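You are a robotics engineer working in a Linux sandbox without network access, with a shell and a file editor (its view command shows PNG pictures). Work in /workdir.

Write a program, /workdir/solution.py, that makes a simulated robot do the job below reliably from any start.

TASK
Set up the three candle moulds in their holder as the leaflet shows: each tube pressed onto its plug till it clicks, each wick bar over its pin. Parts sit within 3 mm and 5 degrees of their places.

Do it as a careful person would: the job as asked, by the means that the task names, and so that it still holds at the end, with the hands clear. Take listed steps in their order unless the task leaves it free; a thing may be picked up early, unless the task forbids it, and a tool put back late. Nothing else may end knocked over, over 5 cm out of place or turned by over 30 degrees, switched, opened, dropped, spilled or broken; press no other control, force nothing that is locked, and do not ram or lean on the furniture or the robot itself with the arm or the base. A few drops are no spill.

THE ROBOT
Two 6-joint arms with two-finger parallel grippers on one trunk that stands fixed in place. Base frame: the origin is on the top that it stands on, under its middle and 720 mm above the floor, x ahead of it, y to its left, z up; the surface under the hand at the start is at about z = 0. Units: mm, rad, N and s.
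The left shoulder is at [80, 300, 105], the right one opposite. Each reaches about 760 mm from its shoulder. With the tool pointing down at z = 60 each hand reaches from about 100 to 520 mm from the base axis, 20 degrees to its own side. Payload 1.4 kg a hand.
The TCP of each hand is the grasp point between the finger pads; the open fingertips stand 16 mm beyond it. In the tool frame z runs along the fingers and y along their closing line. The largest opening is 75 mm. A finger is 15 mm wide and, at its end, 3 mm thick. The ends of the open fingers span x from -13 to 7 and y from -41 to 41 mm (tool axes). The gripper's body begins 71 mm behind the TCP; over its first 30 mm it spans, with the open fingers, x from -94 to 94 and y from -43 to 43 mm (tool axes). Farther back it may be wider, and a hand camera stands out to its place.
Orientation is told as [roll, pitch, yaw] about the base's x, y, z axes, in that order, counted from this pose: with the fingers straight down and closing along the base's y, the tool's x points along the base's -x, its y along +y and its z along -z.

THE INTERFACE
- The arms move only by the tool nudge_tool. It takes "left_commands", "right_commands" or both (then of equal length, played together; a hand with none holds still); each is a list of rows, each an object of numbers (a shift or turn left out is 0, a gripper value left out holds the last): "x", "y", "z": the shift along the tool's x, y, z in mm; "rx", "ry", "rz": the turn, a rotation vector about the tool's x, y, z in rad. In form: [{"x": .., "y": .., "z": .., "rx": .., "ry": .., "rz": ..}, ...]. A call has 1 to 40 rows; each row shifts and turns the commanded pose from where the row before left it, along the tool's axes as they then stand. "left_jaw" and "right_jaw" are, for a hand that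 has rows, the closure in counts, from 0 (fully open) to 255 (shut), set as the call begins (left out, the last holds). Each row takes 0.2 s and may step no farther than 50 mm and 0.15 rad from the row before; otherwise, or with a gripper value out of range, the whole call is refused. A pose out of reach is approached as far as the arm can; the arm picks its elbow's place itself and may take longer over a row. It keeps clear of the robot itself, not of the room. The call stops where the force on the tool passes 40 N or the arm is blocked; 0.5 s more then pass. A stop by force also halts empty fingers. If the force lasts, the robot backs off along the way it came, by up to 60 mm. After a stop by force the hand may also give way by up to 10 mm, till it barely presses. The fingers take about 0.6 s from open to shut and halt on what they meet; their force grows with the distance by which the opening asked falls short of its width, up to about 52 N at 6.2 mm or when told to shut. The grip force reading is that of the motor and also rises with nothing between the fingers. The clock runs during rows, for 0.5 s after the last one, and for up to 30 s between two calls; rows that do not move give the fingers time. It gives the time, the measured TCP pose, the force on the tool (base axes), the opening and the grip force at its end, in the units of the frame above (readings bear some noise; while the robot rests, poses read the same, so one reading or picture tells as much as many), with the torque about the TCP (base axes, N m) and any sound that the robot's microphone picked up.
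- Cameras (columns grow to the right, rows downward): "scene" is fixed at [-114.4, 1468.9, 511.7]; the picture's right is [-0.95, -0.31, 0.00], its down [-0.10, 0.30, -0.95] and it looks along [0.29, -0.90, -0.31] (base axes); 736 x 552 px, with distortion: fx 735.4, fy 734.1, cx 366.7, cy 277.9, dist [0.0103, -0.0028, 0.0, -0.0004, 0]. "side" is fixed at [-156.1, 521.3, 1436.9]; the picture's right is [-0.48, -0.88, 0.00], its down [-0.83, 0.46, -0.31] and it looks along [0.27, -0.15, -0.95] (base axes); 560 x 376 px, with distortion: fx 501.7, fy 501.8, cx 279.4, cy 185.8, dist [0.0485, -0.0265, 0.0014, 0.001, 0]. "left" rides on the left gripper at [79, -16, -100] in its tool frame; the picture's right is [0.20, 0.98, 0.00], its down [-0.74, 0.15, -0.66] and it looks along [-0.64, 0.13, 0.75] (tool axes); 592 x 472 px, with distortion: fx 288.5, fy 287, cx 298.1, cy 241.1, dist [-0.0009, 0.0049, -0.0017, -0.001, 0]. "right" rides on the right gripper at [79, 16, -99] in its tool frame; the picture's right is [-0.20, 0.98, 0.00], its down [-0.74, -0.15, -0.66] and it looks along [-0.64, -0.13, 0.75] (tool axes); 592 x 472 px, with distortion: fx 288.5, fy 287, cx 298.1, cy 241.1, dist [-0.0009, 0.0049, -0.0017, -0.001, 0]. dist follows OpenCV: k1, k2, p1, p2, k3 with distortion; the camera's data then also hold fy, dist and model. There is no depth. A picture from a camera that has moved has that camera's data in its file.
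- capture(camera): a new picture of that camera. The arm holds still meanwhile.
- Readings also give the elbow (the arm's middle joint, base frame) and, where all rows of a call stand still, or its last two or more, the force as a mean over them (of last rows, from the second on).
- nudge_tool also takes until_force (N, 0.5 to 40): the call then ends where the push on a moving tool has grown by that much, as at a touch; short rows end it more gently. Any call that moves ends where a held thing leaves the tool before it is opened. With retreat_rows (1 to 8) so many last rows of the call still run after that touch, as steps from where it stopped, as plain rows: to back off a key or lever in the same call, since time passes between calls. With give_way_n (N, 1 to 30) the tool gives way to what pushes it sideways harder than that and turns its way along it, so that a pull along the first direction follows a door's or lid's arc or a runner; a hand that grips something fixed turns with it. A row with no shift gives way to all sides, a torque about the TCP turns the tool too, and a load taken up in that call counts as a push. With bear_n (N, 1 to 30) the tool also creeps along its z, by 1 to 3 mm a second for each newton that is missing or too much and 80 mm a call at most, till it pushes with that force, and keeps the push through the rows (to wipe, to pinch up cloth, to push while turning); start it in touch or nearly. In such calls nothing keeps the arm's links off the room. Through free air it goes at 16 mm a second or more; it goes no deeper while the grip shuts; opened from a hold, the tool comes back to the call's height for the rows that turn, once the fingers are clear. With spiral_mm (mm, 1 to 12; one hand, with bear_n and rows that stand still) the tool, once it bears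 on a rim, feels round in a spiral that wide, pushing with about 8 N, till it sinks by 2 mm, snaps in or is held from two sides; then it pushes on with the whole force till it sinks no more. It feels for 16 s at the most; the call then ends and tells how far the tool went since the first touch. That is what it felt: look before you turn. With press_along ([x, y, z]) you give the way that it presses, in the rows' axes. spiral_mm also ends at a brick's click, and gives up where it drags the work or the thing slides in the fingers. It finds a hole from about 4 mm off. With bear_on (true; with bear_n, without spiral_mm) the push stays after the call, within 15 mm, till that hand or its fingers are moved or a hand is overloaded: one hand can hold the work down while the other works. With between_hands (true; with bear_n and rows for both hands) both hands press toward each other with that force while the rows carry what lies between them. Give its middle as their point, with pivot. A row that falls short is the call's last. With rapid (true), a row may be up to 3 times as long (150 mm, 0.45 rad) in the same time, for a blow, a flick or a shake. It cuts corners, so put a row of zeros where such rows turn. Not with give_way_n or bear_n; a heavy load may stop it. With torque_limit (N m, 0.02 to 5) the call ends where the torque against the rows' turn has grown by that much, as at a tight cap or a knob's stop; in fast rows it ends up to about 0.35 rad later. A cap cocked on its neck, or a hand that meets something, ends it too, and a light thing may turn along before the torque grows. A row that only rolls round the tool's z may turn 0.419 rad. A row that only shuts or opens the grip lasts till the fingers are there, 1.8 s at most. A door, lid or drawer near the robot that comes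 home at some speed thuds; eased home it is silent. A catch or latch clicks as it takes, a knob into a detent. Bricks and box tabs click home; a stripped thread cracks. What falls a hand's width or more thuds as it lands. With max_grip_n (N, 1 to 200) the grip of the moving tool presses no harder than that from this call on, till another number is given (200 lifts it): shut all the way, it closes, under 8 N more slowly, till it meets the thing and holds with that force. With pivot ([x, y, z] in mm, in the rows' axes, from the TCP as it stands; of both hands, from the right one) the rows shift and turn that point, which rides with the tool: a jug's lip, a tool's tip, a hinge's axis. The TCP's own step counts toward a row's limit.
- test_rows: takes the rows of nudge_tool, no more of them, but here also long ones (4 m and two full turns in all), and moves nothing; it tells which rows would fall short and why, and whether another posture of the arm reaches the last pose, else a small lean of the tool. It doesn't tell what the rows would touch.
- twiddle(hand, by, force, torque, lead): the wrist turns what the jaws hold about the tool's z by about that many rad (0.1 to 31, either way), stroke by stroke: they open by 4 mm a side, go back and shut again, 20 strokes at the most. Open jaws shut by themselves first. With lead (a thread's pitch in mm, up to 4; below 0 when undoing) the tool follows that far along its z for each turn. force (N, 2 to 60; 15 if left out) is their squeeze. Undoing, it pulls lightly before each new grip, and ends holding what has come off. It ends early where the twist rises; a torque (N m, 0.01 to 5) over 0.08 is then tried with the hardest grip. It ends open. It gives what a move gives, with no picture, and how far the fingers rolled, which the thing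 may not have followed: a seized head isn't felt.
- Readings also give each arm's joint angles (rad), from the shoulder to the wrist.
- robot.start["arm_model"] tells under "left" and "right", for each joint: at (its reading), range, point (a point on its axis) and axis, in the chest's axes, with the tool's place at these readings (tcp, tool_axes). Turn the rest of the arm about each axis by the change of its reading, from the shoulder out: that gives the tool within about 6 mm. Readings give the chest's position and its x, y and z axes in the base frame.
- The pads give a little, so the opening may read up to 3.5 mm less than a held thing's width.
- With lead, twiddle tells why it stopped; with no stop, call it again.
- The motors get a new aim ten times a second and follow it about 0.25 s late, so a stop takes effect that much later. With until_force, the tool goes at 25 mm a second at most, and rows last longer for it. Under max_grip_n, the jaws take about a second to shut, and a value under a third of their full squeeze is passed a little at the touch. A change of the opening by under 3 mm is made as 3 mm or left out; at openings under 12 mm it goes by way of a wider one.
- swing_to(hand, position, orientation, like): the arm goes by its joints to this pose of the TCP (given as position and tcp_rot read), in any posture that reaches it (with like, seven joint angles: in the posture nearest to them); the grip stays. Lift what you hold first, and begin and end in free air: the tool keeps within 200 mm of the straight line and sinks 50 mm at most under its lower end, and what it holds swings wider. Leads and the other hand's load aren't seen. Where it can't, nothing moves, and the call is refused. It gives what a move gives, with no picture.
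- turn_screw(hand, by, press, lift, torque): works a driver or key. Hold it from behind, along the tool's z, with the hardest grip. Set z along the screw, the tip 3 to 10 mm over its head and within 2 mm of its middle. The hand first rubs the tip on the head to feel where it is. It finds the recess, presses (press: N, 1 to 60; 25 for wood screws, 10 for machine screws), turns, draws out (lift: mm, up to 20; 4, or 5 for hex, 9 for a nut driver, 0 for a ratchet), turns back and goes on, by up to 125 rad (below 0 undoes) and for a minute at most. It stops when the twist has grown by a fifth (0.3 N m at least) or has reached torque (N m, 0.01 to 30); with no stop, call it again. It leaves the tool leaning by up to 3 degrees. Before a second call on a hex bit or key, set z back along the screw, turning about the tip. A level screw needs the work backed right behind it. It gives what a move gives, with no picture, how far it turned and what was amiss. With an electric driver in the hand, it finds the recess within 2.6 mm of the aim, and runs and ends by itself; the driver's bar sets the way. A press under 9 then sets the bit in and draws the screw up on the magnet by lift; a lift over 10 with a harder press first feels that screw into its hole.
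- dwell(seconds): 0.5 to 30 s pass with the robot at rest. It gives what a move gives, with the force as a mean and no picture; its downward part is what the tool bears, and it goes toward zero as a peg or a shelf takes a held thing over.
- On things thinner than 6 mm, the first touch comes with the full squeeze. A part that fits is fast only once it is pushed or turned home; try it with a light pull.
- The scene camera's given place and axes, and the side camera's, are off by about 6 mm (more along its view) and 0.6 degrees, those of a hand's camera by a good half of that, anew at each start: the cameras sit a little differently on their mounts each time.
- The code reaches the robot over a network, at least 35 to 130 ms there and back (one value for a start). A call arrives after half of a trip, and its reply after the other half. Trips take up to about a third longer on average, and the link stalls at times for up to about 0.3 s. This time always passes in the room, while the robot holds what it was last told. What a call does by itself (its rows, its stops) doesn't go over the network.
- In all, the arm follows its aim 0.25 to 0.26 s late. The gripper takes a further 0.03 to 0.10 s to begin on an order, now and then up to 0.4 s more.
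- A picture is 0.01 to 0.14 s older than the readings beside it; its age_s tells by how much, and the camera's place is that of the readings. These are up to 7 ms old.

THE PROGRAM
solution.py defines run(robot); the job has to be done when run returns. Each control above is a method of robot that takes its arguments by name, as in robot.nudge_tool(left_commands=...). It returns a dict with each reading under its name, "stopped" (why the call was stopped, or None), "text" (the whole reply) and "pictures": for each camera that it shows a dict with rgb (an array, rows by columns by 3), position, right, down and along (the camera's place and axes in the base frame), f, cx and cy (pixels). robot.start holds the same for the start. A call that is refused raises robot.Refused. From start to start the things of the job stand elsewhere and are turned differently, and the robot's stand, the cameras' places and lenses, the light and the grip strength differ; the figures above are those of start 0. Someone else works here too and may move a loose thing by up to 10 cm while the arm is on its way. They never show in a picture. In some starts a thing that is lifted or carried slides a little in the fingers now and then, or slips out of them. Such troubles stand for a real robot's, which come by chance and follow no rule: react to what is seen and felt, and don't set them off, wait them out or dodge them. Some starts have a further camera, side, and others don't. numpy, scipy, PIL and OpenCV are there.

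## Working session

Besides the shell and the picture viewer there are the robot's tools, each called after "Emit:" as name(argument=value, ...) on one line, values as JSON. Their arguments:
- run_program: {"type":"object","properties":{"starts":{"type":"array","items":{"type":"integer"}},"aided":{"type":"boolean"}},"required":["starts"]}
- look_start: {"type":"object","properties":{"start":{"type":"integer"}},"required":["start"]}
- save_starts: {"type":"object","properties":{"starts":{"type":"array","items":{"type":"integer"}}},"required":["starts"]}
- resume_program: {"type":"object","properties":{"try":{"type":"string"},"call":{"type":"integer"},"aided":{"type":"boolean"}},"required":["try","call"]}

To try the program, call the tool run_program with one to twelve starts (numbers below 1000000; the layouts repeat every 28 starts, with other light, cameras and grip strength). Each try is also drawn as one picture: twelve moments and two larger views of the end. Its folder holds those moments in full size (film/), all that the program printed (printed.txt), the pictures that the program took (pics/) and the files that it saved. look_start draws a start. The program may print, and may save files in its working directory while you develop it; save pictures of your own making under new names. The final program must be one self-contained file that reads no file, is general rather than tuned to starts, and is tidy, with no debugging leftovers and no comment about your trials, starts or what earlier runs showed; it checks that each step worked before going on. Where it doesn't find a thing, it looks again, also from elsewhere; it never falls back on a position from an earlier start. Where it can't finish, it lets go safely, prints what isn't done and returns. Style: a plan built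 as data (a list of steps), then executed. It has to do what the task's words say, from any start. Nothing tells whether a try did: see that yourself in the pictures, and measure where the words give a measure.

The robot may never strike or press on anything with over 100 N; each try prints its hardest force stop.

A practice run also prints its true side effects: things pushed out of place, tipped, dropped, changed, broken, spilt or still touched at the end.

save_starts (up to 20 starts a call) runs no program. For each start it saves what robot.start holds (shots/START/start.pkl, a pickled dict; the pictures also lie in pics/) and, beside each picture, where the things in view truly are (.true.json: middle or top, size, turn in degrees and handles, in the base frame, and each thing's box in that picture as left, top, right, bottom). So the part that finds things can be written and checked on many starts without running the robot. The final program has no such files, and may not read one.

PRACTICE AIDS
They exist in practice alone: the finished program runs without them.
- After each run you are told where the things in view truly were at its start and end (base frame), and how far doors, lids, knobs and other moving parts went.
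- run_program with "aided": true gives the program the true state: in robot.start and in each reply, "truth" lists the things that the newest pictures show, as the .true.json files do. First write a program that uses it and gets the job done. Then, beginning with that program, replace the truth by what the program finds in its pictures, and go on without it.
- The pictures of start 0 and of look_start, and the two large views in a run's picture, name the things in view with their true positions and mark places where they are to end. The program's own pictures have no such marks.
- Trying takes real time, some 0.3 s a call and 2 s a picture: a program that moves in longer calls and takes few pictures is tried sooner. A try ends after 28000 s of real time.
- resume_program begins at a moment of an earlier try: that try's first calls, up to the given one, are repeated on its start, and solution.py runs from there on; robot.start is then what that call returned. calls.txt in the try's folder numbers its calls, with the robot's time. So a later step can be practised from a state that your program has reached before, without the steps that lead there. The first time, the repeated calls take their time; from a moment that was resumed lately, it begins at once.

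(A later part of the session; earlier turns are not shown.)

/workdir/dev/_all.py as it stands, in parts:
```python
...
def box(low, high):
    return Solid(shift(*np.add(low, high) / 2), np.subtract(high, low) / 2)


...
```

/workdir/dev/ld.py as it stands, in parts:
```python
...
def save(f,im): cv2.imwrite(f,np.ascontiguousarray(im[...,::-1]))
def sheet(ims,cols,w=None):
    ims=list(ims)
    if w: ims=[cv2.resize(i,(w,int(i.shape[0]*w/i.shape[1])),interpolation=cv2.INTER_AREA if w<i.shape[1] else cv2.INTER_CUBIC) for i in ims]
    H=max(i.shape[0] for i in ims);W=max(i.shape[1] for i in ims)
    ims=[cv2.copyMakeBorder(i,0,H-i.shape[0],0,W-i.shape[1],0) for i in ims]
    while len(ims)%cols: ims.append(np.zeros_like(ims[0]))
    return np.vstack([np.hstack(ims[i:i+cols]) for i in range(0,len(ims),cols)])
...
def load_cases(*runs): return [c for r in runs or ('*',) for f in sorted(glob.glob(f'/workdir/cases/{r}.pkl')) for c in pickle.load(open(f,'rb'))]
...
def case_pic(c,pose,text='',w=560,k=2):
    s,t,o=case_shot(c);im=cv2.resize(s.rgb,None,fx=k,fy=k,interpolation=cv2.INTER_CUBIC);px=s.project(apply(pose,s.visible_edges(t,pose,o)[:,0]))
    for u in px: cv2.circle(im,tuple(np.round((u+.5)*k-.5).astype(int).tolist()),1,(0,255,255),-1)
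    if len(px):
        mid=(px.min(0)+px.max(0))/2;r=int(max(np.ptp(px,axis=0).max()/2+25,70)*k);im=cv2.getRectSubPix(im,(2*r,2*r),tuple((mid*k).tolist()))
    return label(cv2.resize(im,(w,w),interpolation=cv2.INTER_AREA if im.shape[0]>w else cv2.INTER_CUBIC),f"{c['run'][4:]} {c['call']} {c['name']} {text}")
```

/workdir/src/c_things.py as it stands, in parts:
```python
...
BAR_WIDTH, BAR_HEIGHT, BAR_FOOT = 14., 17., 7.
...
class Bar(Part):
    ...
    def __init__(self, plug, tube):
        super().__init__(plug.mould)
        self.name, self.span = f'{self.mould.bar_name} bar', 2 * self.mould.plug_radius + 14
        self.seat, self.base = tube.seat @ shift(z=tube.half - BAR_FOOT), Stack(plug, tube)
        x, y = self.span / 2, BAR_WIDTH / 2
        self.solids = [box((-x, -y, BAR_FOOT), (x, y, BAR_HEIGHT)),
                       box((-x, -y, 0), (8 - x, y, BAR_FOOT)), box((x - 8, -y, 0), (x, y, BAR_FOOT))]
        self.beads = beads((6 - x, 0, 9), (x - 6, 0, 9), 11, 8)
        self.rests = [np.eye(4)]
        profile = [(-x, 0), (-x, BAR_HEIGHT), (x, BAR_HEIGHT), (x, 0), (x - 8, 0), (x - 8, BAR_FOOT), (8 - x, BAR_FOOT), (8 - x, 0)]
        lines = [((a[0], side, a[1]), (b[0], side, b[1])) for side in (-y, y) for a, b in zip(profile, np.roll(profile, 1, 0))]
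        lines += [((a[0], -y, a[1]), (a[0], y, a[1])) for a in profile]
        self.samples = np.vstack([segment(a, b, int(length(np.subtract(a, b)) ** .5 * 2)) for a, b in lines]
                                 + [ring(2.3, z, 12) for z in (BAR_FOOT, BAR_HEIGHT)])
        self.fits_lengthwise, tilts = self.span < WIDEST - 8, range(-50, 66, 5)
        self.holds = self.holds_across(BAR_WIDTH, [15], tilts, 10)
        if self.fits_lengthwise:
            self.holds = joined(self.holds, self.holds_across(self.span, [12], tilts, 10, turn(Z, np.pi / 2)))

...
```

```bash
cd /workdir; cat src/i_planner.py src/j_handling.py src/k_job.py
```

```text
# ---------------------------------------------------------------- choosing how to take a part, and where to put it

Stop = namedtuple('Stop', 'pose lift is_seat')  # a place for a part, and how far it comes down onto it
Stance = namedtuple('Stance', 'pose askew opening')  # the part's pose, turned to suit a hold, and how the jaws meet it
Move = namedtuple('Move', 'arm hold width source target stop')
LIFT = 35.


class Planner:
    """Finds a hold that suits both ends of a move.  Where there is none, the part is put down on the way."""

    def __init__(self, scene):
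        self.scene = scene

    def seat(self, part):
        return Stop(shift(z=part.release) @ self.scene.seat(part), part.lift - part.release, True)

    def is_near_seat(self, part, pose):
        return length((pose - self.scene.seat(part))[:2, 3]) < 12

    def source(self, part):
        """Where a part is, and how far it has to be lifted to come free."""
        return Stop(part.pose, part.lift if self.is_near_seat(part, part.pose) else LIFT, False)

    def stances(self, arm, part, holds, stop, askew=Part.askew, daring=0.):
        """For each hold, the cost of having the part at this stop in it, and the best stance."""
        choices = [(stop.pose @ symmetry, error, cost) for symmetry in part.turns for error, cost in askew]
        poses, errors, extra = map(np.array, zip(*choices))
        tools = (poses @ errors)[:, None] @ holds.poses
        costs = extra[:, None] + (holds.seat_costs if stop.is_seat else 0) + 6 * np.abs(tools[..., Z, Y])
        costs = only((tools[..., Z, Z] < 0) & (np.abs(tools[..., Z, Y]) < .72), costs)
        costs[extra > 0] += only(holds.widths < 20, 0)
        chosen = np.isfinite(costs)
        tools, widths = tools[chosen], np.broadcast_to(holds.widths, costs.shape)[chosen]
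        widths = widths + np.broadcast_to(12 * (extra[:, None] > 0), costs.shape)[chosen]
        ways = arm.joints_for(np.stack([tools, tools @ shift(z=-part.back_off), shift(z=stop.lift / 2) @ tools, shift(z=stop.lift) @ tools]))
        slack = arm.slack(ways).min(0) / DEG + daring / 2
        cost = only(slack > 3, np.maximum(0, 14 - slack) / 3)
        left, openings, penalty = np.isfinite(cost), np.zeros(len(cost)), np.full(len(cost), np.inf)
        for width, gap in itertools.product(set(widths), (24, 12, 6)):
            opening, tried = min(WIDEST, width + gap), left & (widths == width)
            if tried.any():
                room = self.scene.clearance(arm, ways[:, tried].reshape(-1, 6), opening, skip=[part]).reshape(4, -1).min(0)
                offer = np.full(len(cost), np.inf)
                offer[tried] = only(room + daring > 1, 24 / (np.clip(room, 0, 20) + 1) + 24 / (opening - width) - 4 * np.minimum(room, 0))
                openings, penalty = np.where(offer < penalty, opening, openings), np.minimum(offer, penalty)
                left[tried] = room < 6
        costs[chosen] += cost + penalty
        jaws = np.zeros(costs.shape)
        jaws[chosen] = openings
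        best = costs.argmin(0), np.arange(len(holds.poses))
        return costs[best], [Stance(poses[k], errors[k], opening) for k, opening in zip(best[0], jaws[best])]

    def effort(self, part, stop=None):
        """The cost of the best hold on a part at a stop, or where it is."""
        stop = stop or self.source(part)
        return min((self.stances(arm, part, part.holds, stop)[0] + part.holds.costs).min() for arm in self.scene.arms)

    def spots(self, part, count=7):
        """Free places on the table in easy reach, well apart from each other."""
        scene = self.scene
        cells = np.dstack([MAP, 0 * MAP[..., 0]])[::5, ::5].reshape(-1, 3)
        cells = cells[(scene.table.distance(cells) < 1) & (cells[:, X] > 60)]
        solids = scene.solids([part]) + MAST + arm_foot(1) + arm_foot(-1)
        gaps = np.min([solid.distance(cells + (0, 0, z)) for solid in solids for z in (10, 100)], 0)
        gaps = np.minimum(gaps, np.min([wall.distance(cells) for wall in scene.walls], 0) - 70)
        reach = np.array([length(cells[:, :2] - ARM_BASE[:2] * (1, side)) for side in SIDES.values()])
        worth = np.minimum(gaps, 130) - .35 * np.abs(reach - 360).min(0) - .1 * np.abs(reach - 360).max(0)
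        worth, spots = np.where(gaps > 40 + np.ptp(part.hull(), axis=0).max() / 2, worth, -np.inf), []
        while len(spots) < count and worth.max() > -np.inf:
            spots.append(cells[np.argmax(worth)])
            worth[length(cells - spots[-1]) < 90] = -np.inf
        return spots

    def table_stops(self, part, rests):
        """For each of these ways of resting, stops on the table."""
        spots = self.spots(part)
        return [[Stop(shift(*spot) @ turn(Z, heading * DEG) @ rest, LIFT, False) for spot in spots
                 for heading in range(0, 180, 30 if part.shows_heading(rest) else 180)] for rest in rests]

    def next_move(self, part, goals):
        """The first move on the cheapest way that takes a part to one of these stops."""
        arms, holds, stops, best = self.scene.arms, part.holds, [self.source(part)], None
        for askew, daring in ((Part.askew, 0), (part.askew, 0), (part.askew, 4)):
            tables = [[self.stances(arm, part, holds, stops[0], askew, daring) for arm in arms]]
            easiest = min(cost.min() for cost, _ in tables[0])
            if easiest < 12 + 15 * (len(askew) > 1):
                break
        for stage, enough in zip([goals] + self.table_stops(part, part.rests), itertools.chain([22], itertools.repeat(50))):
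            stops += stage
            tables += [[self.stances(arm, part, holds, stop) for arm in arms] for stop in stage]
            costs = np.array([[cost for cost, _ in table] for table in tables])
            moves = costs[:, None] + costs + holds.costs + 6
            cheapest = moves.min((2, 3))
            total, previous, _ = dijkstra(np.where(np.isfinite(cheapest), cheapest, 0), indices=range(1, len(goals) + 1),
                                          return_predecessors=True, min_only=True)
            if total[0] < np.inf:
                to = previous[0]
                k, hold = np.unravel_index(np.argmin(moves[0, to]), costs.shape[1:])
                best = Move(arms[k], holds.poses[hold], holds.widths[hold], tables[0][k][1][hold], tables[to][k][1][hold], stops[to])
                self.debug = round(total[0]), round(moves[0, to].min())  #DBG
            if total[0] < easiest + enough or easiest == np.inf:
                break
        if best is None:
            raise NoWay(f'there is no way to take the {part.name} to its place')
        return best

    def open_stops(self, part):
        """Stops on the table from which a part will be easy to take when its turn comes."""
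        stops = self.table_stops(part, part.rests)[0]
        with self.scene.foreseeing(part):
            return [stop for stop in stops if self.effort(part, stop) < 7]

    def move_as_held(self, arm, stops):
        """The cheapest move that takes the held part, just as it sits in the fingers, to one of these stops."""
        part = arm.held
        holds = Holds(inverse(part.grip)[None], np.array([arm.held_width]), 0, 0)
        offers = []
        for stop in stops:
            (cost,), (stance,) = self.stances(arm, part, holds, stop, daring=4)
            change = length((arm.joints_for(shift(z=stop.lift) @ stance.pose @ holds.poses[0]) - arm.joints) * LEVERS)
            offers += [(cost + change / 100, Move(arm, holds.poses[0], arm.held_width, None, stance, stop))] * int(cost < np.inf)
        if not offers:
            raise NoWay(f'the {part.name} cannot be put down as it is held')
        return min(offers, key=lambda offer: offer[0])[1]


# ---------------------------------------------------------------- taking and placing parts

NEARLY_KNOWN = np.array([4, 4, 2, .006, .006, .05])
IN_HAND = np.array([3, .4, 3, .008, .05, .008])
IN_SEAT = np.array([2, 2, 3, .04, .04, .1])
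FEELERS = [(0, 0)] * 3 + [(radius * np.cos(2.4 * k), radius * np.sin(2.4 * k)) for k in range(13) for radius in [.5 * (k + 2) ** .5]]


def mm_deg(pose):  #DBG
    return untwist(pose) * [1, 1, 1, 57.3, 57.3, 57.3]  #DBG


class Handling:
    """Fine moves go by the latest picture, so that what is left of an arm's errors cancels out."""

    def __init__(self, survey):
        self.survey, self.scene, self.planner = survey, survey.scene, Planner(survey.scene)
        self.last_stand = {}  # for each part, the arm that last let go of it, and its posture afterwards

    def see(self, shot, thing, pose, spread=NEARLY_KNOWN, about=None):
        """Where a shot shows a thing, or a stack, that should be close to this pose."""
        held = shot.arm.held
        others = self.scene.solids(getattr(thing, 'things', [thing])) + (held.solids_at(shot.tool @ held.grip) if held else [])
        frame = shift(*(pose if about is None else about)[:3, 3])
        fit = shot.best_fit(thing, pose, spread * np.r_[[1] * 5, 1 if thing.shows_heading(pose) else .02], others, frame, 5)
        print('    see', thing.name, round(fit.support, 2), fit.count, mm_deg(inverse(frame) @ fit.pose @ inverse(pose) @ frame))  #DBG
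        if fit.support < .5:
            raise Trouble(f'the {thing.name} is not seen where it should be')
        return fit.pose

    def see_held(self, shot):
        """Finds how the part sits between the fingers."""
        part = shot.arm.held
        fit = shot.best_fit(part, shot.tool @ part.grip, IN_HAND, self.scene.solids(), shot.tool, 24)
        print('    held', part.name, round(fit.support, 2), fit.count, mm_deg(inverse(shot.tool) @ fit.pose @ inverse(part.grip)))  #DBG
        if fit.support < .45:
            raise Trouble(f'the {part.name} is not seen in the hand')
        part.grip = inverse(shot.tool) @ fit.pose

    def grasp(self, part, move):
        """Closes the fingers on a part.  If it is not where it was, they draw back and it counts as lost."""
        scene, arm, pose, hold = self.scene, move.arm, move.source.pose, move.source.askew @ move.hold
        spread = IN_SEAT if self.planner.is_near_seat(part, pose) else NEARLY_KNOWN
        ready = pose @ hold @ shift(z=-part.back_off)
        scene.travel(arm, arm.joints_for(ready))
        arm.heard = ''
        arm.set_jaws(move.source.opening)
        try:
            for gap in (18, 0):
                pose = self.see(scene.shoot(arm), part, pose, spread)
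                if stray(part, move.source.pose, pose) > 11:
                    raise Trouble(f'the {part.name} has moved')
                arm.go_straight(pose @ hold @ shift(z=-gap))
                arm.settle(pose @ hold @ shift(z=-gap), 1.5)
            arm.set_jaws(0)
            print('    opening', arm.opening, 'grip', arm.robot.log[-1][2][arm.name + '_gripper_force'])  #DBG
            if not max(move.width - 5, 1) < arm.opening < move.width + 2:
                raise Trouble(f'the fingers have missed the {part.name}')
        except Trouble:
            arm.set_jaws(move.source.opening)
            arm.go_straight(ready)
            self.survey.lose(part, pose[:3, 3], scene.shoot(arm))
            raise
        arm.held, arm.held_width, part.grip = part, arm.opening, inverse(move.hold)
        part.grip[[X, Z], 3] = (inverse(arm.tool) @ pose @ move.source.askew)[[X, Z], 3]

    def carry(self, arm, stops):
        """Takes the held part to over one of these stops.  If it slides in the fingers, the move is made to suit."""
        part, move = arm.held, None
        for _ in range(4):
            self.see_held(self.scene.shoot(arm))
            if move and stray(part, part.grip, inverse(move.hold)) < 5:
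                return move
            move = self.planner.move_as_held(arm, stops)
            self.scene.travel(arm, arm.joints_for(shift(z=move.stop.lift) @ move.target.pose @ move.hold))
        raise Trouble(f'the {part.name} keeps sliding in the fingers')

    def let_go(self, move):
        arm, part = move.arm, move.arm.held
        arm.held, part.pose = None, arm.tool @ part.grip
        arm.set_jaws(move.target.opening)
        arm.go_straight(arm.tool @ shift(z=-part.back_off))
        self.last_stand[part] = arm, arm.joints

    def put_down(self, move):
        arm, part = move.arm, move.arm.held
        goal = move.target.pose @ inverse(part.grip)
        arm.go_straight(shift(z=7) @ goal)
        arm.settle(shift(z=7) @ goal, 1.5)
        arm.go_straight(shift(z=-1.5) @ goal, 4., learn=False)
        self.let_go(move)
        part.pose = part.rested(part.pose)

    def bring(self, part, goals):
        """Takes a part, by way of the table if need be, until it hangs over one of these stops."""
        for _ in range(5):
            move = self.planner.next_move(part, goals)
            if not self.planner.is_near_seat(part, part.pose):
                self.survey.inspect(part, move.arm, move.arm.joints_for(move.source.pose @ move.hold @ shift(z=-55)))
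                move = self.planner.next_move(part, goals)
            print(len(self.scene.robot.log), 'move', part.name, move.arm.name, 'w', move.width, 'hold', move.hold[:3, 3], round(np.arcsin(-move.hold[2, 0]) / DEG), 'from', part.pose[:3, 3], 'to', move.stop.pose[:3, 3], move.stop.is_seat, self.planner.debug)  #DBG
            lift, stop = self.planner.source(part).lift, move.stop
            self.grasp(part, move)
            move.arm.go_straight(shift(z=lift) @ move.arm.tool, 18.)
            move = self.carry(move.arm, [stop])
            if any(stop is goal for goal in goals):
                return move
            self.put_down(move)
        raise Trouble(f'the {part.name} does not get to its place')

    def set_aside(self, part):
        with contextlib.suppress(NoWay):
            self.put_down(self.bring(part, self.planner.open_stops(part)))

    def keep_within_reach(self, part):
        """Moves a part into the open if it would be hard to take once the parts before it stand in the holder."""
        self.survey.search()
        with self.scene.foreseeing(part):
            later = self.planner.effort(part)
        if later > 14 and self.planner.effort(part) < later - 4:
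            self.set_aside(part)

    def uncover(self, part):
        """Moves the loose parts away that keep the fingers from this one."""
        scene, effort = self.scene, self.planner.effort(part)
        near = [other for other in scene.parts if other is not part and not other.is_seated and apart(other.pose, part.pose) < 170]
        near.sort(key=lambda other: apart(other.pose, part.pose))
        for count in range(1, len(near) + 1) if effort > 25 else ():
            with scene.supposing(dict.fromkeys(near[:count])):
                helps = self.planner.effort(part) < effort - 10
            if helps:
                for other in near[:count]:
                    self.set_aside(other)
                return

    def insert(self, move):
        """Lines the held part up and lowers it lightly, again and again until it enters.  Gives its pose in the seat."""
        arm, part = move.arm, move.arm.held
        seat, seen = shift(z=-part.release) @ move.target.pose, self.scene.holder.pose
        for offset in FEELERS:
            arm.go_straight(shift(*offset, part.entry + 6) @ seat @ inverse(part.grip), 15.)
            shot = self.scene.shoot(arm)
            self.see_held(shot)
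            seen = self.see(shot, part.base, seen, about=seat @ part.tip)
            seat = shift(*(seen @ part.seat @ part.tip - seat @ part.tip)[:3, 3]) @ seat
            goal = shift(*offset) @ seat @ inverse(part.grip)
            arm.settle(shift(z=part.entry + 5) @ goal, .8, part.grip @ part.tip)
            print('    hover', (arm.tool @ part.grip @ part.tip - seat @ part.tip)[:3, 3])  #DBG
            arm.go_straight(shift(z=part.entry - 6) @ goal, 3., learn=False)
            print(len(self.scene.robot.log), '   tap', np.round(offset, 1), (arm.tool @ part.grip @ part.tip - seat @ part.tip)[:3, 3], 'entry', part.entry, arm.force)  #DBG
            if height(arm, seat) < part.entry - 2.5:
                return shift(*offset) @ seat
        raise Trouble(f'the {part.name} does not go in')

    def lower(self, arm, seat):
        """Lowers the held part into its seat, and works it round under a light push if it catches on the way."""
        part = arm.held
        goal = shift(z=part.release - 1.5) @ seat @ inverse(part.grip)
        arm.go_straight(goal, 5., learn=False)
        for radius, depth in ((1.2, 2), (1.8, 4), (2.4, 5)):
            print('    down', (arm.tool @ part.grip - seat)[:3, 3], arm.force)  #DBG
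            if height(arm, seat) < part.release + 1.9:
                return
            circle = np.vstack([[(0, 0, 0)], ring(radius, -depth, 8)[:, 0], ring(radius / 2, -depth, 8)[:, 0], [(0, 0, 0)]])
            arm.follow([arm.joints_for(shift(*circle.T) @ goal)], radius / 1.5, learn=False)

    def press(self, arm, seat):
        """Aims below the seat by as much as the joints give under a growing force along the tube, until it clicks."""
        tube, joints = arm.held, arm.joints_for(shift(z=-height(arm, seat)) @ arm.tool)
        give = joint_torques(arm.side, arm.frames(joints), seat[:3, 3], np.array([0, 0, -1.])) / STIFFNESS
        rest = arm.read_joints(joints)
        for force in range(4, 41, 4):
            is_last = 'snap' in arm.heard
            arm.send(np.linspace(arm.aim, rest + force * give, 5)[1:])
            print(len(self.scene.robot.log), '   press', force, mm_deg(inverse(shift(*seat[:3, 3])) @ arm.tool @ arm.held.grip @ inverse(seat) @ shift(*seat[:3, 3])), arm.force, arm.heard)  #DBG
            if is_last or length(arm.force) > 33:
                break
        tube.presses, tube.has_clicked = tube.presses + 1, tube.has_clicked or 'snap' in arm.heard
        arm.send(np.linspace(arm.aim, rest, 8)[1:])

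    def check(self, part, *shots):
        """Makes sure that a part sits well on its base; in doubt it is looked at from elsewhere."""
        scene, offset = self.scene, None
        part.pose = scene.seat(part)
        for shot in itertools.chain(shots, (self.survey.look_at(part, *self.last_stand[part]) for _ in range(3))):
            with contextlib.suppress(Trouble):
                seat = self.see(shot, part.base, scene.holder.pose, about=part.pose) @ part.seat
                offset = inverse(seat) @ self.see(shot, part, seat, IN_SEAT)
                print('  check', part.name, mm_deg(offset))  #DBG
                if part.sits_well(offset):
                    part.is_seated = True
                    return
        if offset is None:
            part.upset()
            self.survey.lose(part, part.pose[:3, 3], shot)
        else:
            part.pose, part.is_seated = part.pose @ offset, False
        raise Trouble(f'the {part.name} does not sit as it should')

    def install(self, part):
        """Puts a plug or a bar in its place."""
        self.survey.search()
        self.uncover(part)
        move = self.bring(part, [self.planner.seat(part)])
        self.lower(move.arm, self.insert(move))
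        self.let_go(move)
        self.check(part, self.scene.shoot(move.arm))

    def install_tube(self, tube):
        """A tube that already stands on its plug is only pressed.  Without a click, it is pressed once more."""
        self.survey.search()
        self.uncover(tube)
        seat, goals = self.scene.seat(tube), [self.planner.seat(tube)]
        if tube.has_clicked or stray(tube, tube.pose, seat) < 8:
            move = self.planner.next_move(tube, goals)
            self.grasp(tube, move)
            self.press(move.arm, seat)
        else:
            move = self.bring(tube, goals)
            self.press(move.arm, self.insert(move))
        self.let_go(move)
        if not tube.has_clicked and tube.presses < 2:
            tube.pose = shift(z=2.5) @ seat
            raise Trouble(f'the {tube.name} has not clicked')
        self.check(tube, self.scene.shoot(move.arm))

    def confirm(self, bar):
        """Looks at a finished mould once more, and puts its bar right if it has been disturbed."""
        if bar.is_seated:
            self.check(bar)
        else:
            self.install(bar)

    def clear_hands(self):
        for arm in sorted(self.scene.arms, key=lambda arm: arm.is_home):
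            self.scene.send_home(arm)

    def empty_hands(self):
        """After trouble: what is still held is put on the table, and what has fallen counts as lost."""
        for arm in self.scene.arms:
            if arm.held:
                arm.note(self.scene.robot.dwell(seconds=2))
                if not arm.has_dropped:
                    self.unload(arm)
            if arm.held:
                part, arm.held = arm.held, None
                part.upset()
                self.survey.lose(part, (arm.tool @ part.grip)[:3, 3])
                arm.set_jaws(arm.held_width + 10)

    def unload(self, arm):
        scene, part = self.scene, arm.held
        with contextlib.suppress(Trouble):
            self.see_held(scene.shoot(arm))
        if self.planner.is_near_seat(part, arm.tool @ part.grip) and height(arm, scene.seat(part)) < part.lift:
            arm.go_straight(shift(z=part.lift - height(arm, scene.seat(part))) @ arm.tool)
        as_it_hangs = part.resting(twist(untwist(arm.tool @ part.grip) * [0, 0, 0, 1, 1, 1]))
        for rests in (part.rests, [as_it_hangs]):
            with contextlib.suppress(NoWay):
                move = self.planner.move_as_held(arm, sum(self.planner.table_stops(part, rests), []))
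                scene.travel(arm, arm.joints_for(shift(z=move.stop.lift) @ move.target.pose @ move.hold))
                with contextlib.suppress(Trouble):
                    self.see_held(scene.shoot(arm))
                if rests is not part.rests:
                    part.upset()
                return self.put_down(move)
        raise Trouble(f'the {part.name} cannot be put down')


def height(arm, seat):
    """How far the held part is above a pose."""
    return (arm.tool @ arm.held.grip - seat)[Z, 3]


def stray(part, a, b):
    """By how much two poses of a part differ, at its worst point."""
    points = part.hull() if not part.is_round else np.outer([part.hull()[:, Z].min(), part.hull()[:, Z].max()], np.eye(3)[Z])
    return length(apply(a, points) - apply(b, points)).max()


# ---------------------------------------------------------------- the job

Step = namedtuple('Step', 'aim action arguments tries')


def make_plan(survey, handling):
    """The leaflet's order: first the plugs, then the tubes, then the bars."""
    scene = survey.scene
    return [
        Step('raise the hands', survey.raise_hands, (), 2),
        Step('find the holder', survey.look_round, (), 2),
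        *[Step(f'calibrate the {arm.name} arm', survey.study_holder, (arm,), 2) for arm in scene.arms],
        Step('find the parts', survey.survey_table, (), 3),
        *[Step(f'keep the {part.name} within reach', handling.keep_within_reach, (part,), 5) for part in scene.parts],
        *[Step(f'put the {plug.name} into its pocket', handling.install, (plug,), 8) for plug in scene.plugs],
        *[Step(f'press the {tube.name} onto its plug', handling.install_tube, (tube,), 8) for tube in scene.tubes],
        *[Step(f'lay the {bar.name} over its pin', handling.install, (bar,), 8) for bar in scene.bars],
        *[Step(f'check the {bar.mould.name} mould', handling.confirm, (bar,), 6) for bar in scene.bars],
        Step('move the hands clear', handling.clear_hands, (), 3),
    ]


def succeeds(step, handling):
    """Tries a step, each time with empty hands, until it works or its tries are used up."""
    for _ in range(step.tries):
        try:
            handling.empty_hands()
            step.action(*step.arguments)
            return True
        except (Trouble, handling.scene.robot.Refused, np.linalg.LinAlgError) as trouble:
            print(len(handling.scene.robot.log), end=' ')  #DBG
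            print(f'Trouble in the step "{step.aim}": {trouble}')
    return False


def run(robot):
    survey = Survey(Scene(robot))
    handling = Handling(survey)
    plan = make_plan(survey, handling)
    while plan and succeeds(plan[0], handling):
        plan.pop(0)
    if plan:
        succeeds(plan[-1], handling)
        print('Not done:', '; '.join(step.aim for step in plan[:-1] or plan))
    else:
        print('The three moulds are set up.')
```

```bash
cd /workdir; cat dev/ld.py dev/cases.py dev/rec.py dev/x3.py dev/mk.sh dev/pics.py dev/rp.py; ls -la cases; ls runs | tail -20
```

```text
import glob,os,pickle,json,sys,time
_src=''.join(open(f).read() for f in sorted(glob.glob('/workdir/src/*.py')))
open('/workdir/dev/_all.py','w').write(_src)
import _all as S
from _all import *
np.set_printoptions(precision=2,suppress=True,linewidth=180)
STARTS=[s for s in sorted(int(x) for x in os.listdir('/workdir/shots')) if os.path.exists(f'/workdir/shots/{s}/start.pkl')]
def start(s): return pickle.load(open(f'/workdir/shots/{s}/start.pkl','rb'))
def truth(s):
    t={}
    for f in glob.glob(f'/workdir/shots/{s}/pics/000_*.true.json'):
        for x in json.load(open(f))['things']: t[x['name']]=x
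    return t
def save(f,im): cv2.imwrite(f,np.ascontiguousarray(im[...,::-1]))
def sheet(ims,cols,w=None):
    ims=list(ims)
    if w: ims=[cv2.resize(i,(w,int(i.shape[0]*w/i.shape[1])),interpolation=cv2.INTER_AREA if w<i.shape[1] else cv2.INTER_CUBIC) for i in ims]
    H=max(i.shape[0] for i in ims);W=max(i.shape[1] for i in ims)
    ims=[cv2.copyMakeBorder(i,0,H-i.shape[0],0,W-i.shape[1],0) for i in ims]
    while len(ims)%cols: ims.append(np.zeros_like(ims[0]))
    return np.vstack([np.hstack(ims[i:i+cols]) for i in range(0,len(ims),cols)])
def label(im,t):
    im=np.ascontiguousarray(im);cv2.putText(im,str(t),(3,16),0,.55,(0,0,0),3);cv2.putText(im,str(t),(3,16),0,.55,(255,255,0),1);return im
def loadlog(run):
    log=pickle.load(open(sorted(glob.glob(f'/workdir/runs/{run}*'))[0]+'/log.pkl','rb'))
    for e in log:
        for p in e[2].get('pictures',{}).values():
            if p['rgb'].ndim<3: p['rgb']=cv2.imdecode(p['rgb'],1)
    return log
class End(BaseException): pass
class Replay:
    class Refused(Exception): pass
    def __init__(s,run,stop=10**9): s.log=loadlog(run);s.start=s.log[0][2];s.i=0;s.stop=stop;s.truth=s.start.get('truth')
    def __getattr__(s,name):
        def call(**kw):
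            s.i+=1
            if s.i>=min(len(s.log),s.stop): raise End()
            n,k,r=s.log[s.i]
            if n!=name or set(k)!=set(kw): print('replay diverged at',s.i,n,list(k),name,list(kw));raise End()
            return r
        return call
def overlay(shot,items,k=2,mask=True):
    im=cv2.resize(shot.rgb,None,fx=k,fy=k,interpolation=cv2.INTER_CUBIC)
    if mask: cv2.drawContours(im,[c*k for c in cv2.findContours(shot.free,cv2.RETR_LIST,cv2.CHAIN_APPROX_NONE)[0]],-1,(0,0,255),1)
    for thing,pose,*rest in items:
        sm=shot.visible_edges(thing,pose,rest[0] if rest else ())
        for u in shot.project(apply(pose,sm[:,0])): cv2.circle(im,tuple(np.round((u+.5)*k-.5).astype(int).tolist()),1 if k>1 else 0,(0,255,255),-1)
    return im
class Still:
    def __init__(s,log): s.start=log[0][2];s.reply=None
    def capture(s,camera): return s.reply
def shots_from(run):
    """scene, survey with all the pictures of a logged run, not yet calibrated"""
    log=loadlog(run);robot=Still(log);scene=Scene(robot);sv=Survey(scene)
    for i,(n,k,r) in enumerate(log[1:],1):
        if n=='capture':
            robot.reply=r;arm=[a for a in scene.arms if a.name==k['camera']]
            sv.shots.append(scene.shoot(arm[0] if arm else k['camera']));sv.shots[-1].call=i
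        elif 'left_position' in r:
            for a in scene.arms: a.note(r)
    return scene,sv
def calibrated(run,n=99):
    scene,sv=shots_from(run);c=sv.calibration;sv.shots=sv.shots[:n]
    allshots=sv.shots;sv.shots=[s for s in allshots if not s.arm]+[s for a in scene.arms for s in [s for s in allshots if s.arm is a][:4]]
    for a in scene.arms: c.fit_mount(a,sv.shots_of(a))
    sv.find_furniture();sv.shots=allshots
    for a in scene.arms:
        for sh in sv.shots_of(a): c.sight_holder(sh)
        c.review(a)
    sv.find_furniture()
    for a in scene.arms: sv.choose_home(a)
    return scene,sv
TN={'slim plug':'slim mould plug','middle plug':'middle mould plug','stout plug':'stout mould plug','slim tube':'slim mould tube','middle tube':'middle mould tube','stout tube':'stout mould tube','short bar':'short wick bar','middle bar':'middle wick bar','long bar':'long wick bar'}
def scene_from_layout(run):
    d=pickle.load(open(f'/workdir/runs/{run}/layout.pkl','rb'));s=int(run.split('start')[1])
    scene=Scene(Still([(0,0,start(s))]))
    for t in [scene.holder,scene.leaflet]+scene.parts: t.pose=d[t.name]
    scene.table=Solid(*d['table']);scene.walls=[Solid(*w) for w in d['walls']]
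    sv=Survey(scene)
    for a in scene.arms: sv.choose_home(a)
    return scene
def true_pose(part,x):
    c=x['centre'];yaw=x['yaw']*DEG
    if isinstance(part,Tube): return shift(c[0],c[1])@turn(Z,yaw)@part.rests[int(x['tilt']>45)]
    return shift(c[0],c[1])@turn(Z,yaw)
def scene_from_truth(s):
    h=pickle.load(open('/workdir/dev/holders.pkl','rb'))[s];t=truth(s)
    if s==19: h=shift(372,186)@turn(Z,45*DEG)
    if s in (5,7,12,21): h=shift(*h[:2,3])@turn(Z,47*DEG)
    if s==3: h=shift(*h[:2,3])@turn(Z,-2*DEG)
    if s==6: h=shift(281,-254)@turn(Z,90*DEG)
    scene=Scene(Still([(0,0,start(s))]));scene.holder.pose=h
    scene.leaflet.pose=shift(*t['leaflet']['centre'][:2])@turn(Z,t['leaflet']['yaw']*DEG) if 'leaflet' in t else h@shift(200,-310)@turn(Z,np.pi)
    scene.table=box((-620,-447,-50),(611,397,0)).at(h);scene.walls=[box((-2e3,y,-1e3),(2e3,y+500,2e3)).at(h) for y in (-447-530,397+30)]
    for p in scene.parts: p.pose=true_pose(p,t[TN[p.name]])
    sv=Survey(scene)
    for a in scene.arms: sv.choose_home(a)
    return scene
LAYOUTS=[s for s in STARTS if s not in (28,29)]
_h=Holder();_pl=[Plug(m,_h) for m in MOULDS];_tb=[Tube(p) for p in _pl];_br=[Bar(p,t) for p,t in zip(_pl,_tb)]
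THINGS={(t.name,False):t for t in _pl+_tb+_br};THINGS.update({(t.base.name,True):t.base for t in _pl+_tb+_br})
def load_cases(*runs): return [c for r in runs or ('*',) for f in sorted(glob.glob(f'/workdir/cases/{r}.pkl')) for c in pickle.load(open(f,'rb'))]
def case_shot(c):
    k=c['shot'];s=Shot(dict(rgb=cv2.imdecode(c['png'],1),f=k['focal'][0],fy=k['focal'][1],cx=k['centre'][0],cy=k['centre'][1],dist=k['distortion']),k['pose'])
    s.free=cv2.imdecode(c['free'],0);s.tool=k['tool'];s.opening=k['opening'];s.arm=True
    return s,THINGS[c['name'],c['stack']],[Solid(*o) for o in c['others']]
def case_pic(c,pose,text='',w=560,k=2):
    s,t,o=case_shot(c);im=cv2.resize(s.rgb,None,fx=k,fy=k,interpolation=cv2.INTER_CUBIC);px=s.project(apply(pose,s.visible_edges(t,pose,o)[:,0]))
    for u in px: cv2.circle(im,tuple(np.round((u+.5)*k-.5).astype(int).tolist()),1,(0,255,255),-1)
    if len(px):
        mid=(px.min(0)+px.max(0))/2;r=int(max(np.ptp(px,axis=0).max()/2+25,70)*k);im=cv2.getRectSubPix(im,(2*r,2*r),tuple((mid*k).tolist()))
    return label(cv2.resize(im,(w,w),interpolation=cv2.INTER_AREA if im.shape[0]>w else cv2.INTER_CUBIC),f"{c['run'][4:]} {c['call']} {c['name']} {text}")
"""cases.py RUN...  replays runs and stores every see/see_held case in cases/RUN.pkl"""
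import sys,glob,pickle,types,io,contextlib,numpy as np,cv2,os
from ld import Replay,End
from multiprocessing import Pool
def one(run):
    d=sorted(glob.glob(f'/workdir/runs/{run}*'))[0];m=types.ModuleType('old');exec(open(d+'/solution.py').read(),m.__dict__)
    r=Replay(run);rec=m.Recorder(r);out=[];bf=m.Shot.best_fit
    def best_fit(s,thing,pose,spread,others,frame,*a,**k):
        f=bf(s,thing,pose,spread,others,frame,*a,**k)
        out.append(dict(run=run,call=r.i,png=cv2.imencode('.png',s.rgb)[1],shot={k:getattr(s,k) for k in ('pose','focal','centre','distortion','tool','opening')},free=cv2.imencode('.png',s.free)[1],side=s.arm.side,
            name=thing.name,stack=type(thing).__name__=='Stack',held=s.arm.held is thing,pose=pose.copy(),spread=np.array(spread),others=[tuple(o) for o in others],frame=frame,old=tuple(f[:3])))
        return f
    m.Shot.best_fit=best_fit
    with contextlib.redirect_stdout(io.StringIO()):
        try: m.body(rec)
        except End: pass
    pickle.dump(out,open(f'/workdir/cases/{run}.pkl','wb'));return run,len(out),r.i,len(r.log)
if __name__=='__main__':
    os.makedirs('/workdir/cases',exist_ok=True)
    with Pool(2) as p:
        for x in p.imap(one,sys.argv[1:]): print(x,flush=True)
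# ---- development only: records every call
import pickle as _pickle, traceback as _tb, time as _time
np.set_printoptions(precision=2, suppress=True, linewidth=180)
class Recorder:
    def __init__(s, robot): s.robot, s.start, s.Refused, s.log, s.truth = robot, robot.start, robot.Refused, [('start', {}, robot.start)], robot.start.get('truth')
    def __getattr__(s, name):
        def call(**kw):
            r = getattr(s.robot, name)(**kw); s.log.append((name, kw, r))
            if r.get('truth'): s.truth = r['truth']
            if r.get('stopped'): print('   [call %d stopped: %s]' % (len(s.log) - 1, r['text'][:300]))
            return r
        return call
def recorded(body):
    def run(robot):
        rec = Recorder(robot); t = _time.process_time()
        try: body(rec)
        except Exception: print(_tb.format_exc())
        print('calls', len(rec.log), 'cpu', round(_time.process_time() - t))
        for e in rec.log:
            for p in e[2].get('pictures', {}).values(): p['rgb'] = cv2.imencode('.png', p['rgb'])[1]
        _pickle.dump(rec.log, open('log.pkl', 'wb'))
    return run
body=run
run=recorded(body)
#!/bin/sh
cd /workdir; cat src/*.py dev/rec.py dev/$1.py > solution.py; python3 -c "import ast;ast.parse(open('solution.py').read())"
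from ld import *
# pics.py cols RUN:a-b ...
cols=int(sys.argv[1]);ims=[]
for spec in sys.argv[2:]:
    run,r=spec.split(':');a,b=map(int,r.split('-'));log=loadlog(run)
    ims+=[label(p['rgb'].copy(),f'{run} {i} {n}') for i,e in enumerate(log) if a<=i<=b and e[0]=='capture' for n,p in e[2]['pictures'].items()]
save('pics/a.png',sheet(ims,cols,1600//cols if cols>2 else None))
"""Replays a run through the very solution.py that made it, and keeps every fit."""
import sys,glob,pickle,types,io,contextlib,numpy as np,cv2
sys.path.insert(0,'/workdir/dev')
from ld import Replay,End,save,sheet,label
def replay(run,stop=10**9):
    d=sorted(glob.glob(f'/workdir/runs/{run}*'))[0];m=types.ModuleType('old');exec(open(d+'/solution.py').read(),m.__dict__)
    r=Replay(run,stop);fits=[];box={}
    class R(m.Recorder): pass
    rec=R(r);fit0=m.Shot.fit;init0=m.Survey.__init__
    def fit(self,thing,pose,*a,**k):
        f=fit0(self,thing,pose,*a,**k);fits.append((r.i,self,thing,pose,a,k,f));return f
    def init(self,scene): init0(self,scene);box['sv']=self
    m.Shot.fit=fit;m.Survey.__init__=init
    with contextlib.redirect_stdout(io.StringIO()):
        try: m.body(rec)
        except End: pass
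        except Exception as e: box['error']=e
    m.Shot.fit=fit0
    return m,box['sv'],fits
def draw(m,shot,items,k=2,crop=None):
    im=cv2.resize(shot.rgb,None,fx=k,fy=k,interpolation=cv2.INTER_CUBIC)
    for thing,pose,others in items:
        sm=shot.visible_edges(thing,pose,others)
        for u in shot.project(m.apply(pose,sm[:,0])): cv2.circle(im,tuple(np.round((u+.5)*k-.5).astype(int).tolist()),1,(0,255,255),-1)
    return im if crop is None else im[crop[1]*k:crop[3]*k,crop[0]*k:crop[2]*k]
total 184048
drwxr-xr-x  2 agent agent     4096 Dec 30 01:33 .
drwxr-xr-x 10 agent agent     4096 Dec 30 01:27 ..
-rw-r--r--  1 agent agent 33448321 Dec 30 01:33 016_start10.pkl
-rw-r--r--  1 agent agent 42906174 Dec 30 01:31 016_start3.pkl
-rw-r--r--  1 agent agent 38858381 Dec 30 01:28 016_start36.pkl
-rw-r--r--  1 agent agent 38282211 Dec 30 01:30 016_start6.pkl
-rw-r--r--  1 agent agent 34949320 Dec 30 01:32 016_start7.pkl
010_start3
010_start36
010_start4
010_start5
010_start6
010_start7
010_start9
011_start0
012_start4
013_start4
014_start4
015_start0
015_start10
015_start6
016_start10
016_start3
016_start36
016_start4
016_start6
016_start7
```

```bash
cd /workdir; mkdir -p bak/src_c; cp src/*.py bak/src_c/
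python3 - <<'E'
import re
p='src/c_things.py';s=open(p).read()
old="""        profile = [(-x, 0), (-x, BAR_HEIGHT), (x, BAR_HEIGHT), (x, 0), (x - 8, 0), (x - 8, BAR_FOOT), (8 - x, BAR_FOOT), (8 - x, 0)]
"""
new="""        profile = [(x, BAR_HEIGHT), (x, 0), (x - 6.5, 0), (x - 8, 4), (x - 8, BAR_FOOT)]
        profile += [(-along, up) for along, up in profile[::-1]]
"""
assert old in s
s=s.replace(old,new)
old="""                       box((-x, -y, 0), (8 - x, y, BAR_FOOT)), box((x - 8, -y, 0), (x, y, BAR_FOOT))]"""
print(old in s)
open(p,'w').write(s)
E
cat > dev/f1.py <<'E'
from ld import *
cs=load_cases('016_start36')
sel=[c for c in cs if 365<=c['call']<=386 and c['held']]
ims=[]
for c in sel[:6]:
    ims+= [case_pic(c,c['pose'],'start',400),case_pic(c,c['old'][0],'old %.2f'%c['old'][1],400)]
save('pics/a.png',sheet(ims,4))
E
OMP_NUM_THREADS=1 python3 dev/f1.py
```

```text
True
```

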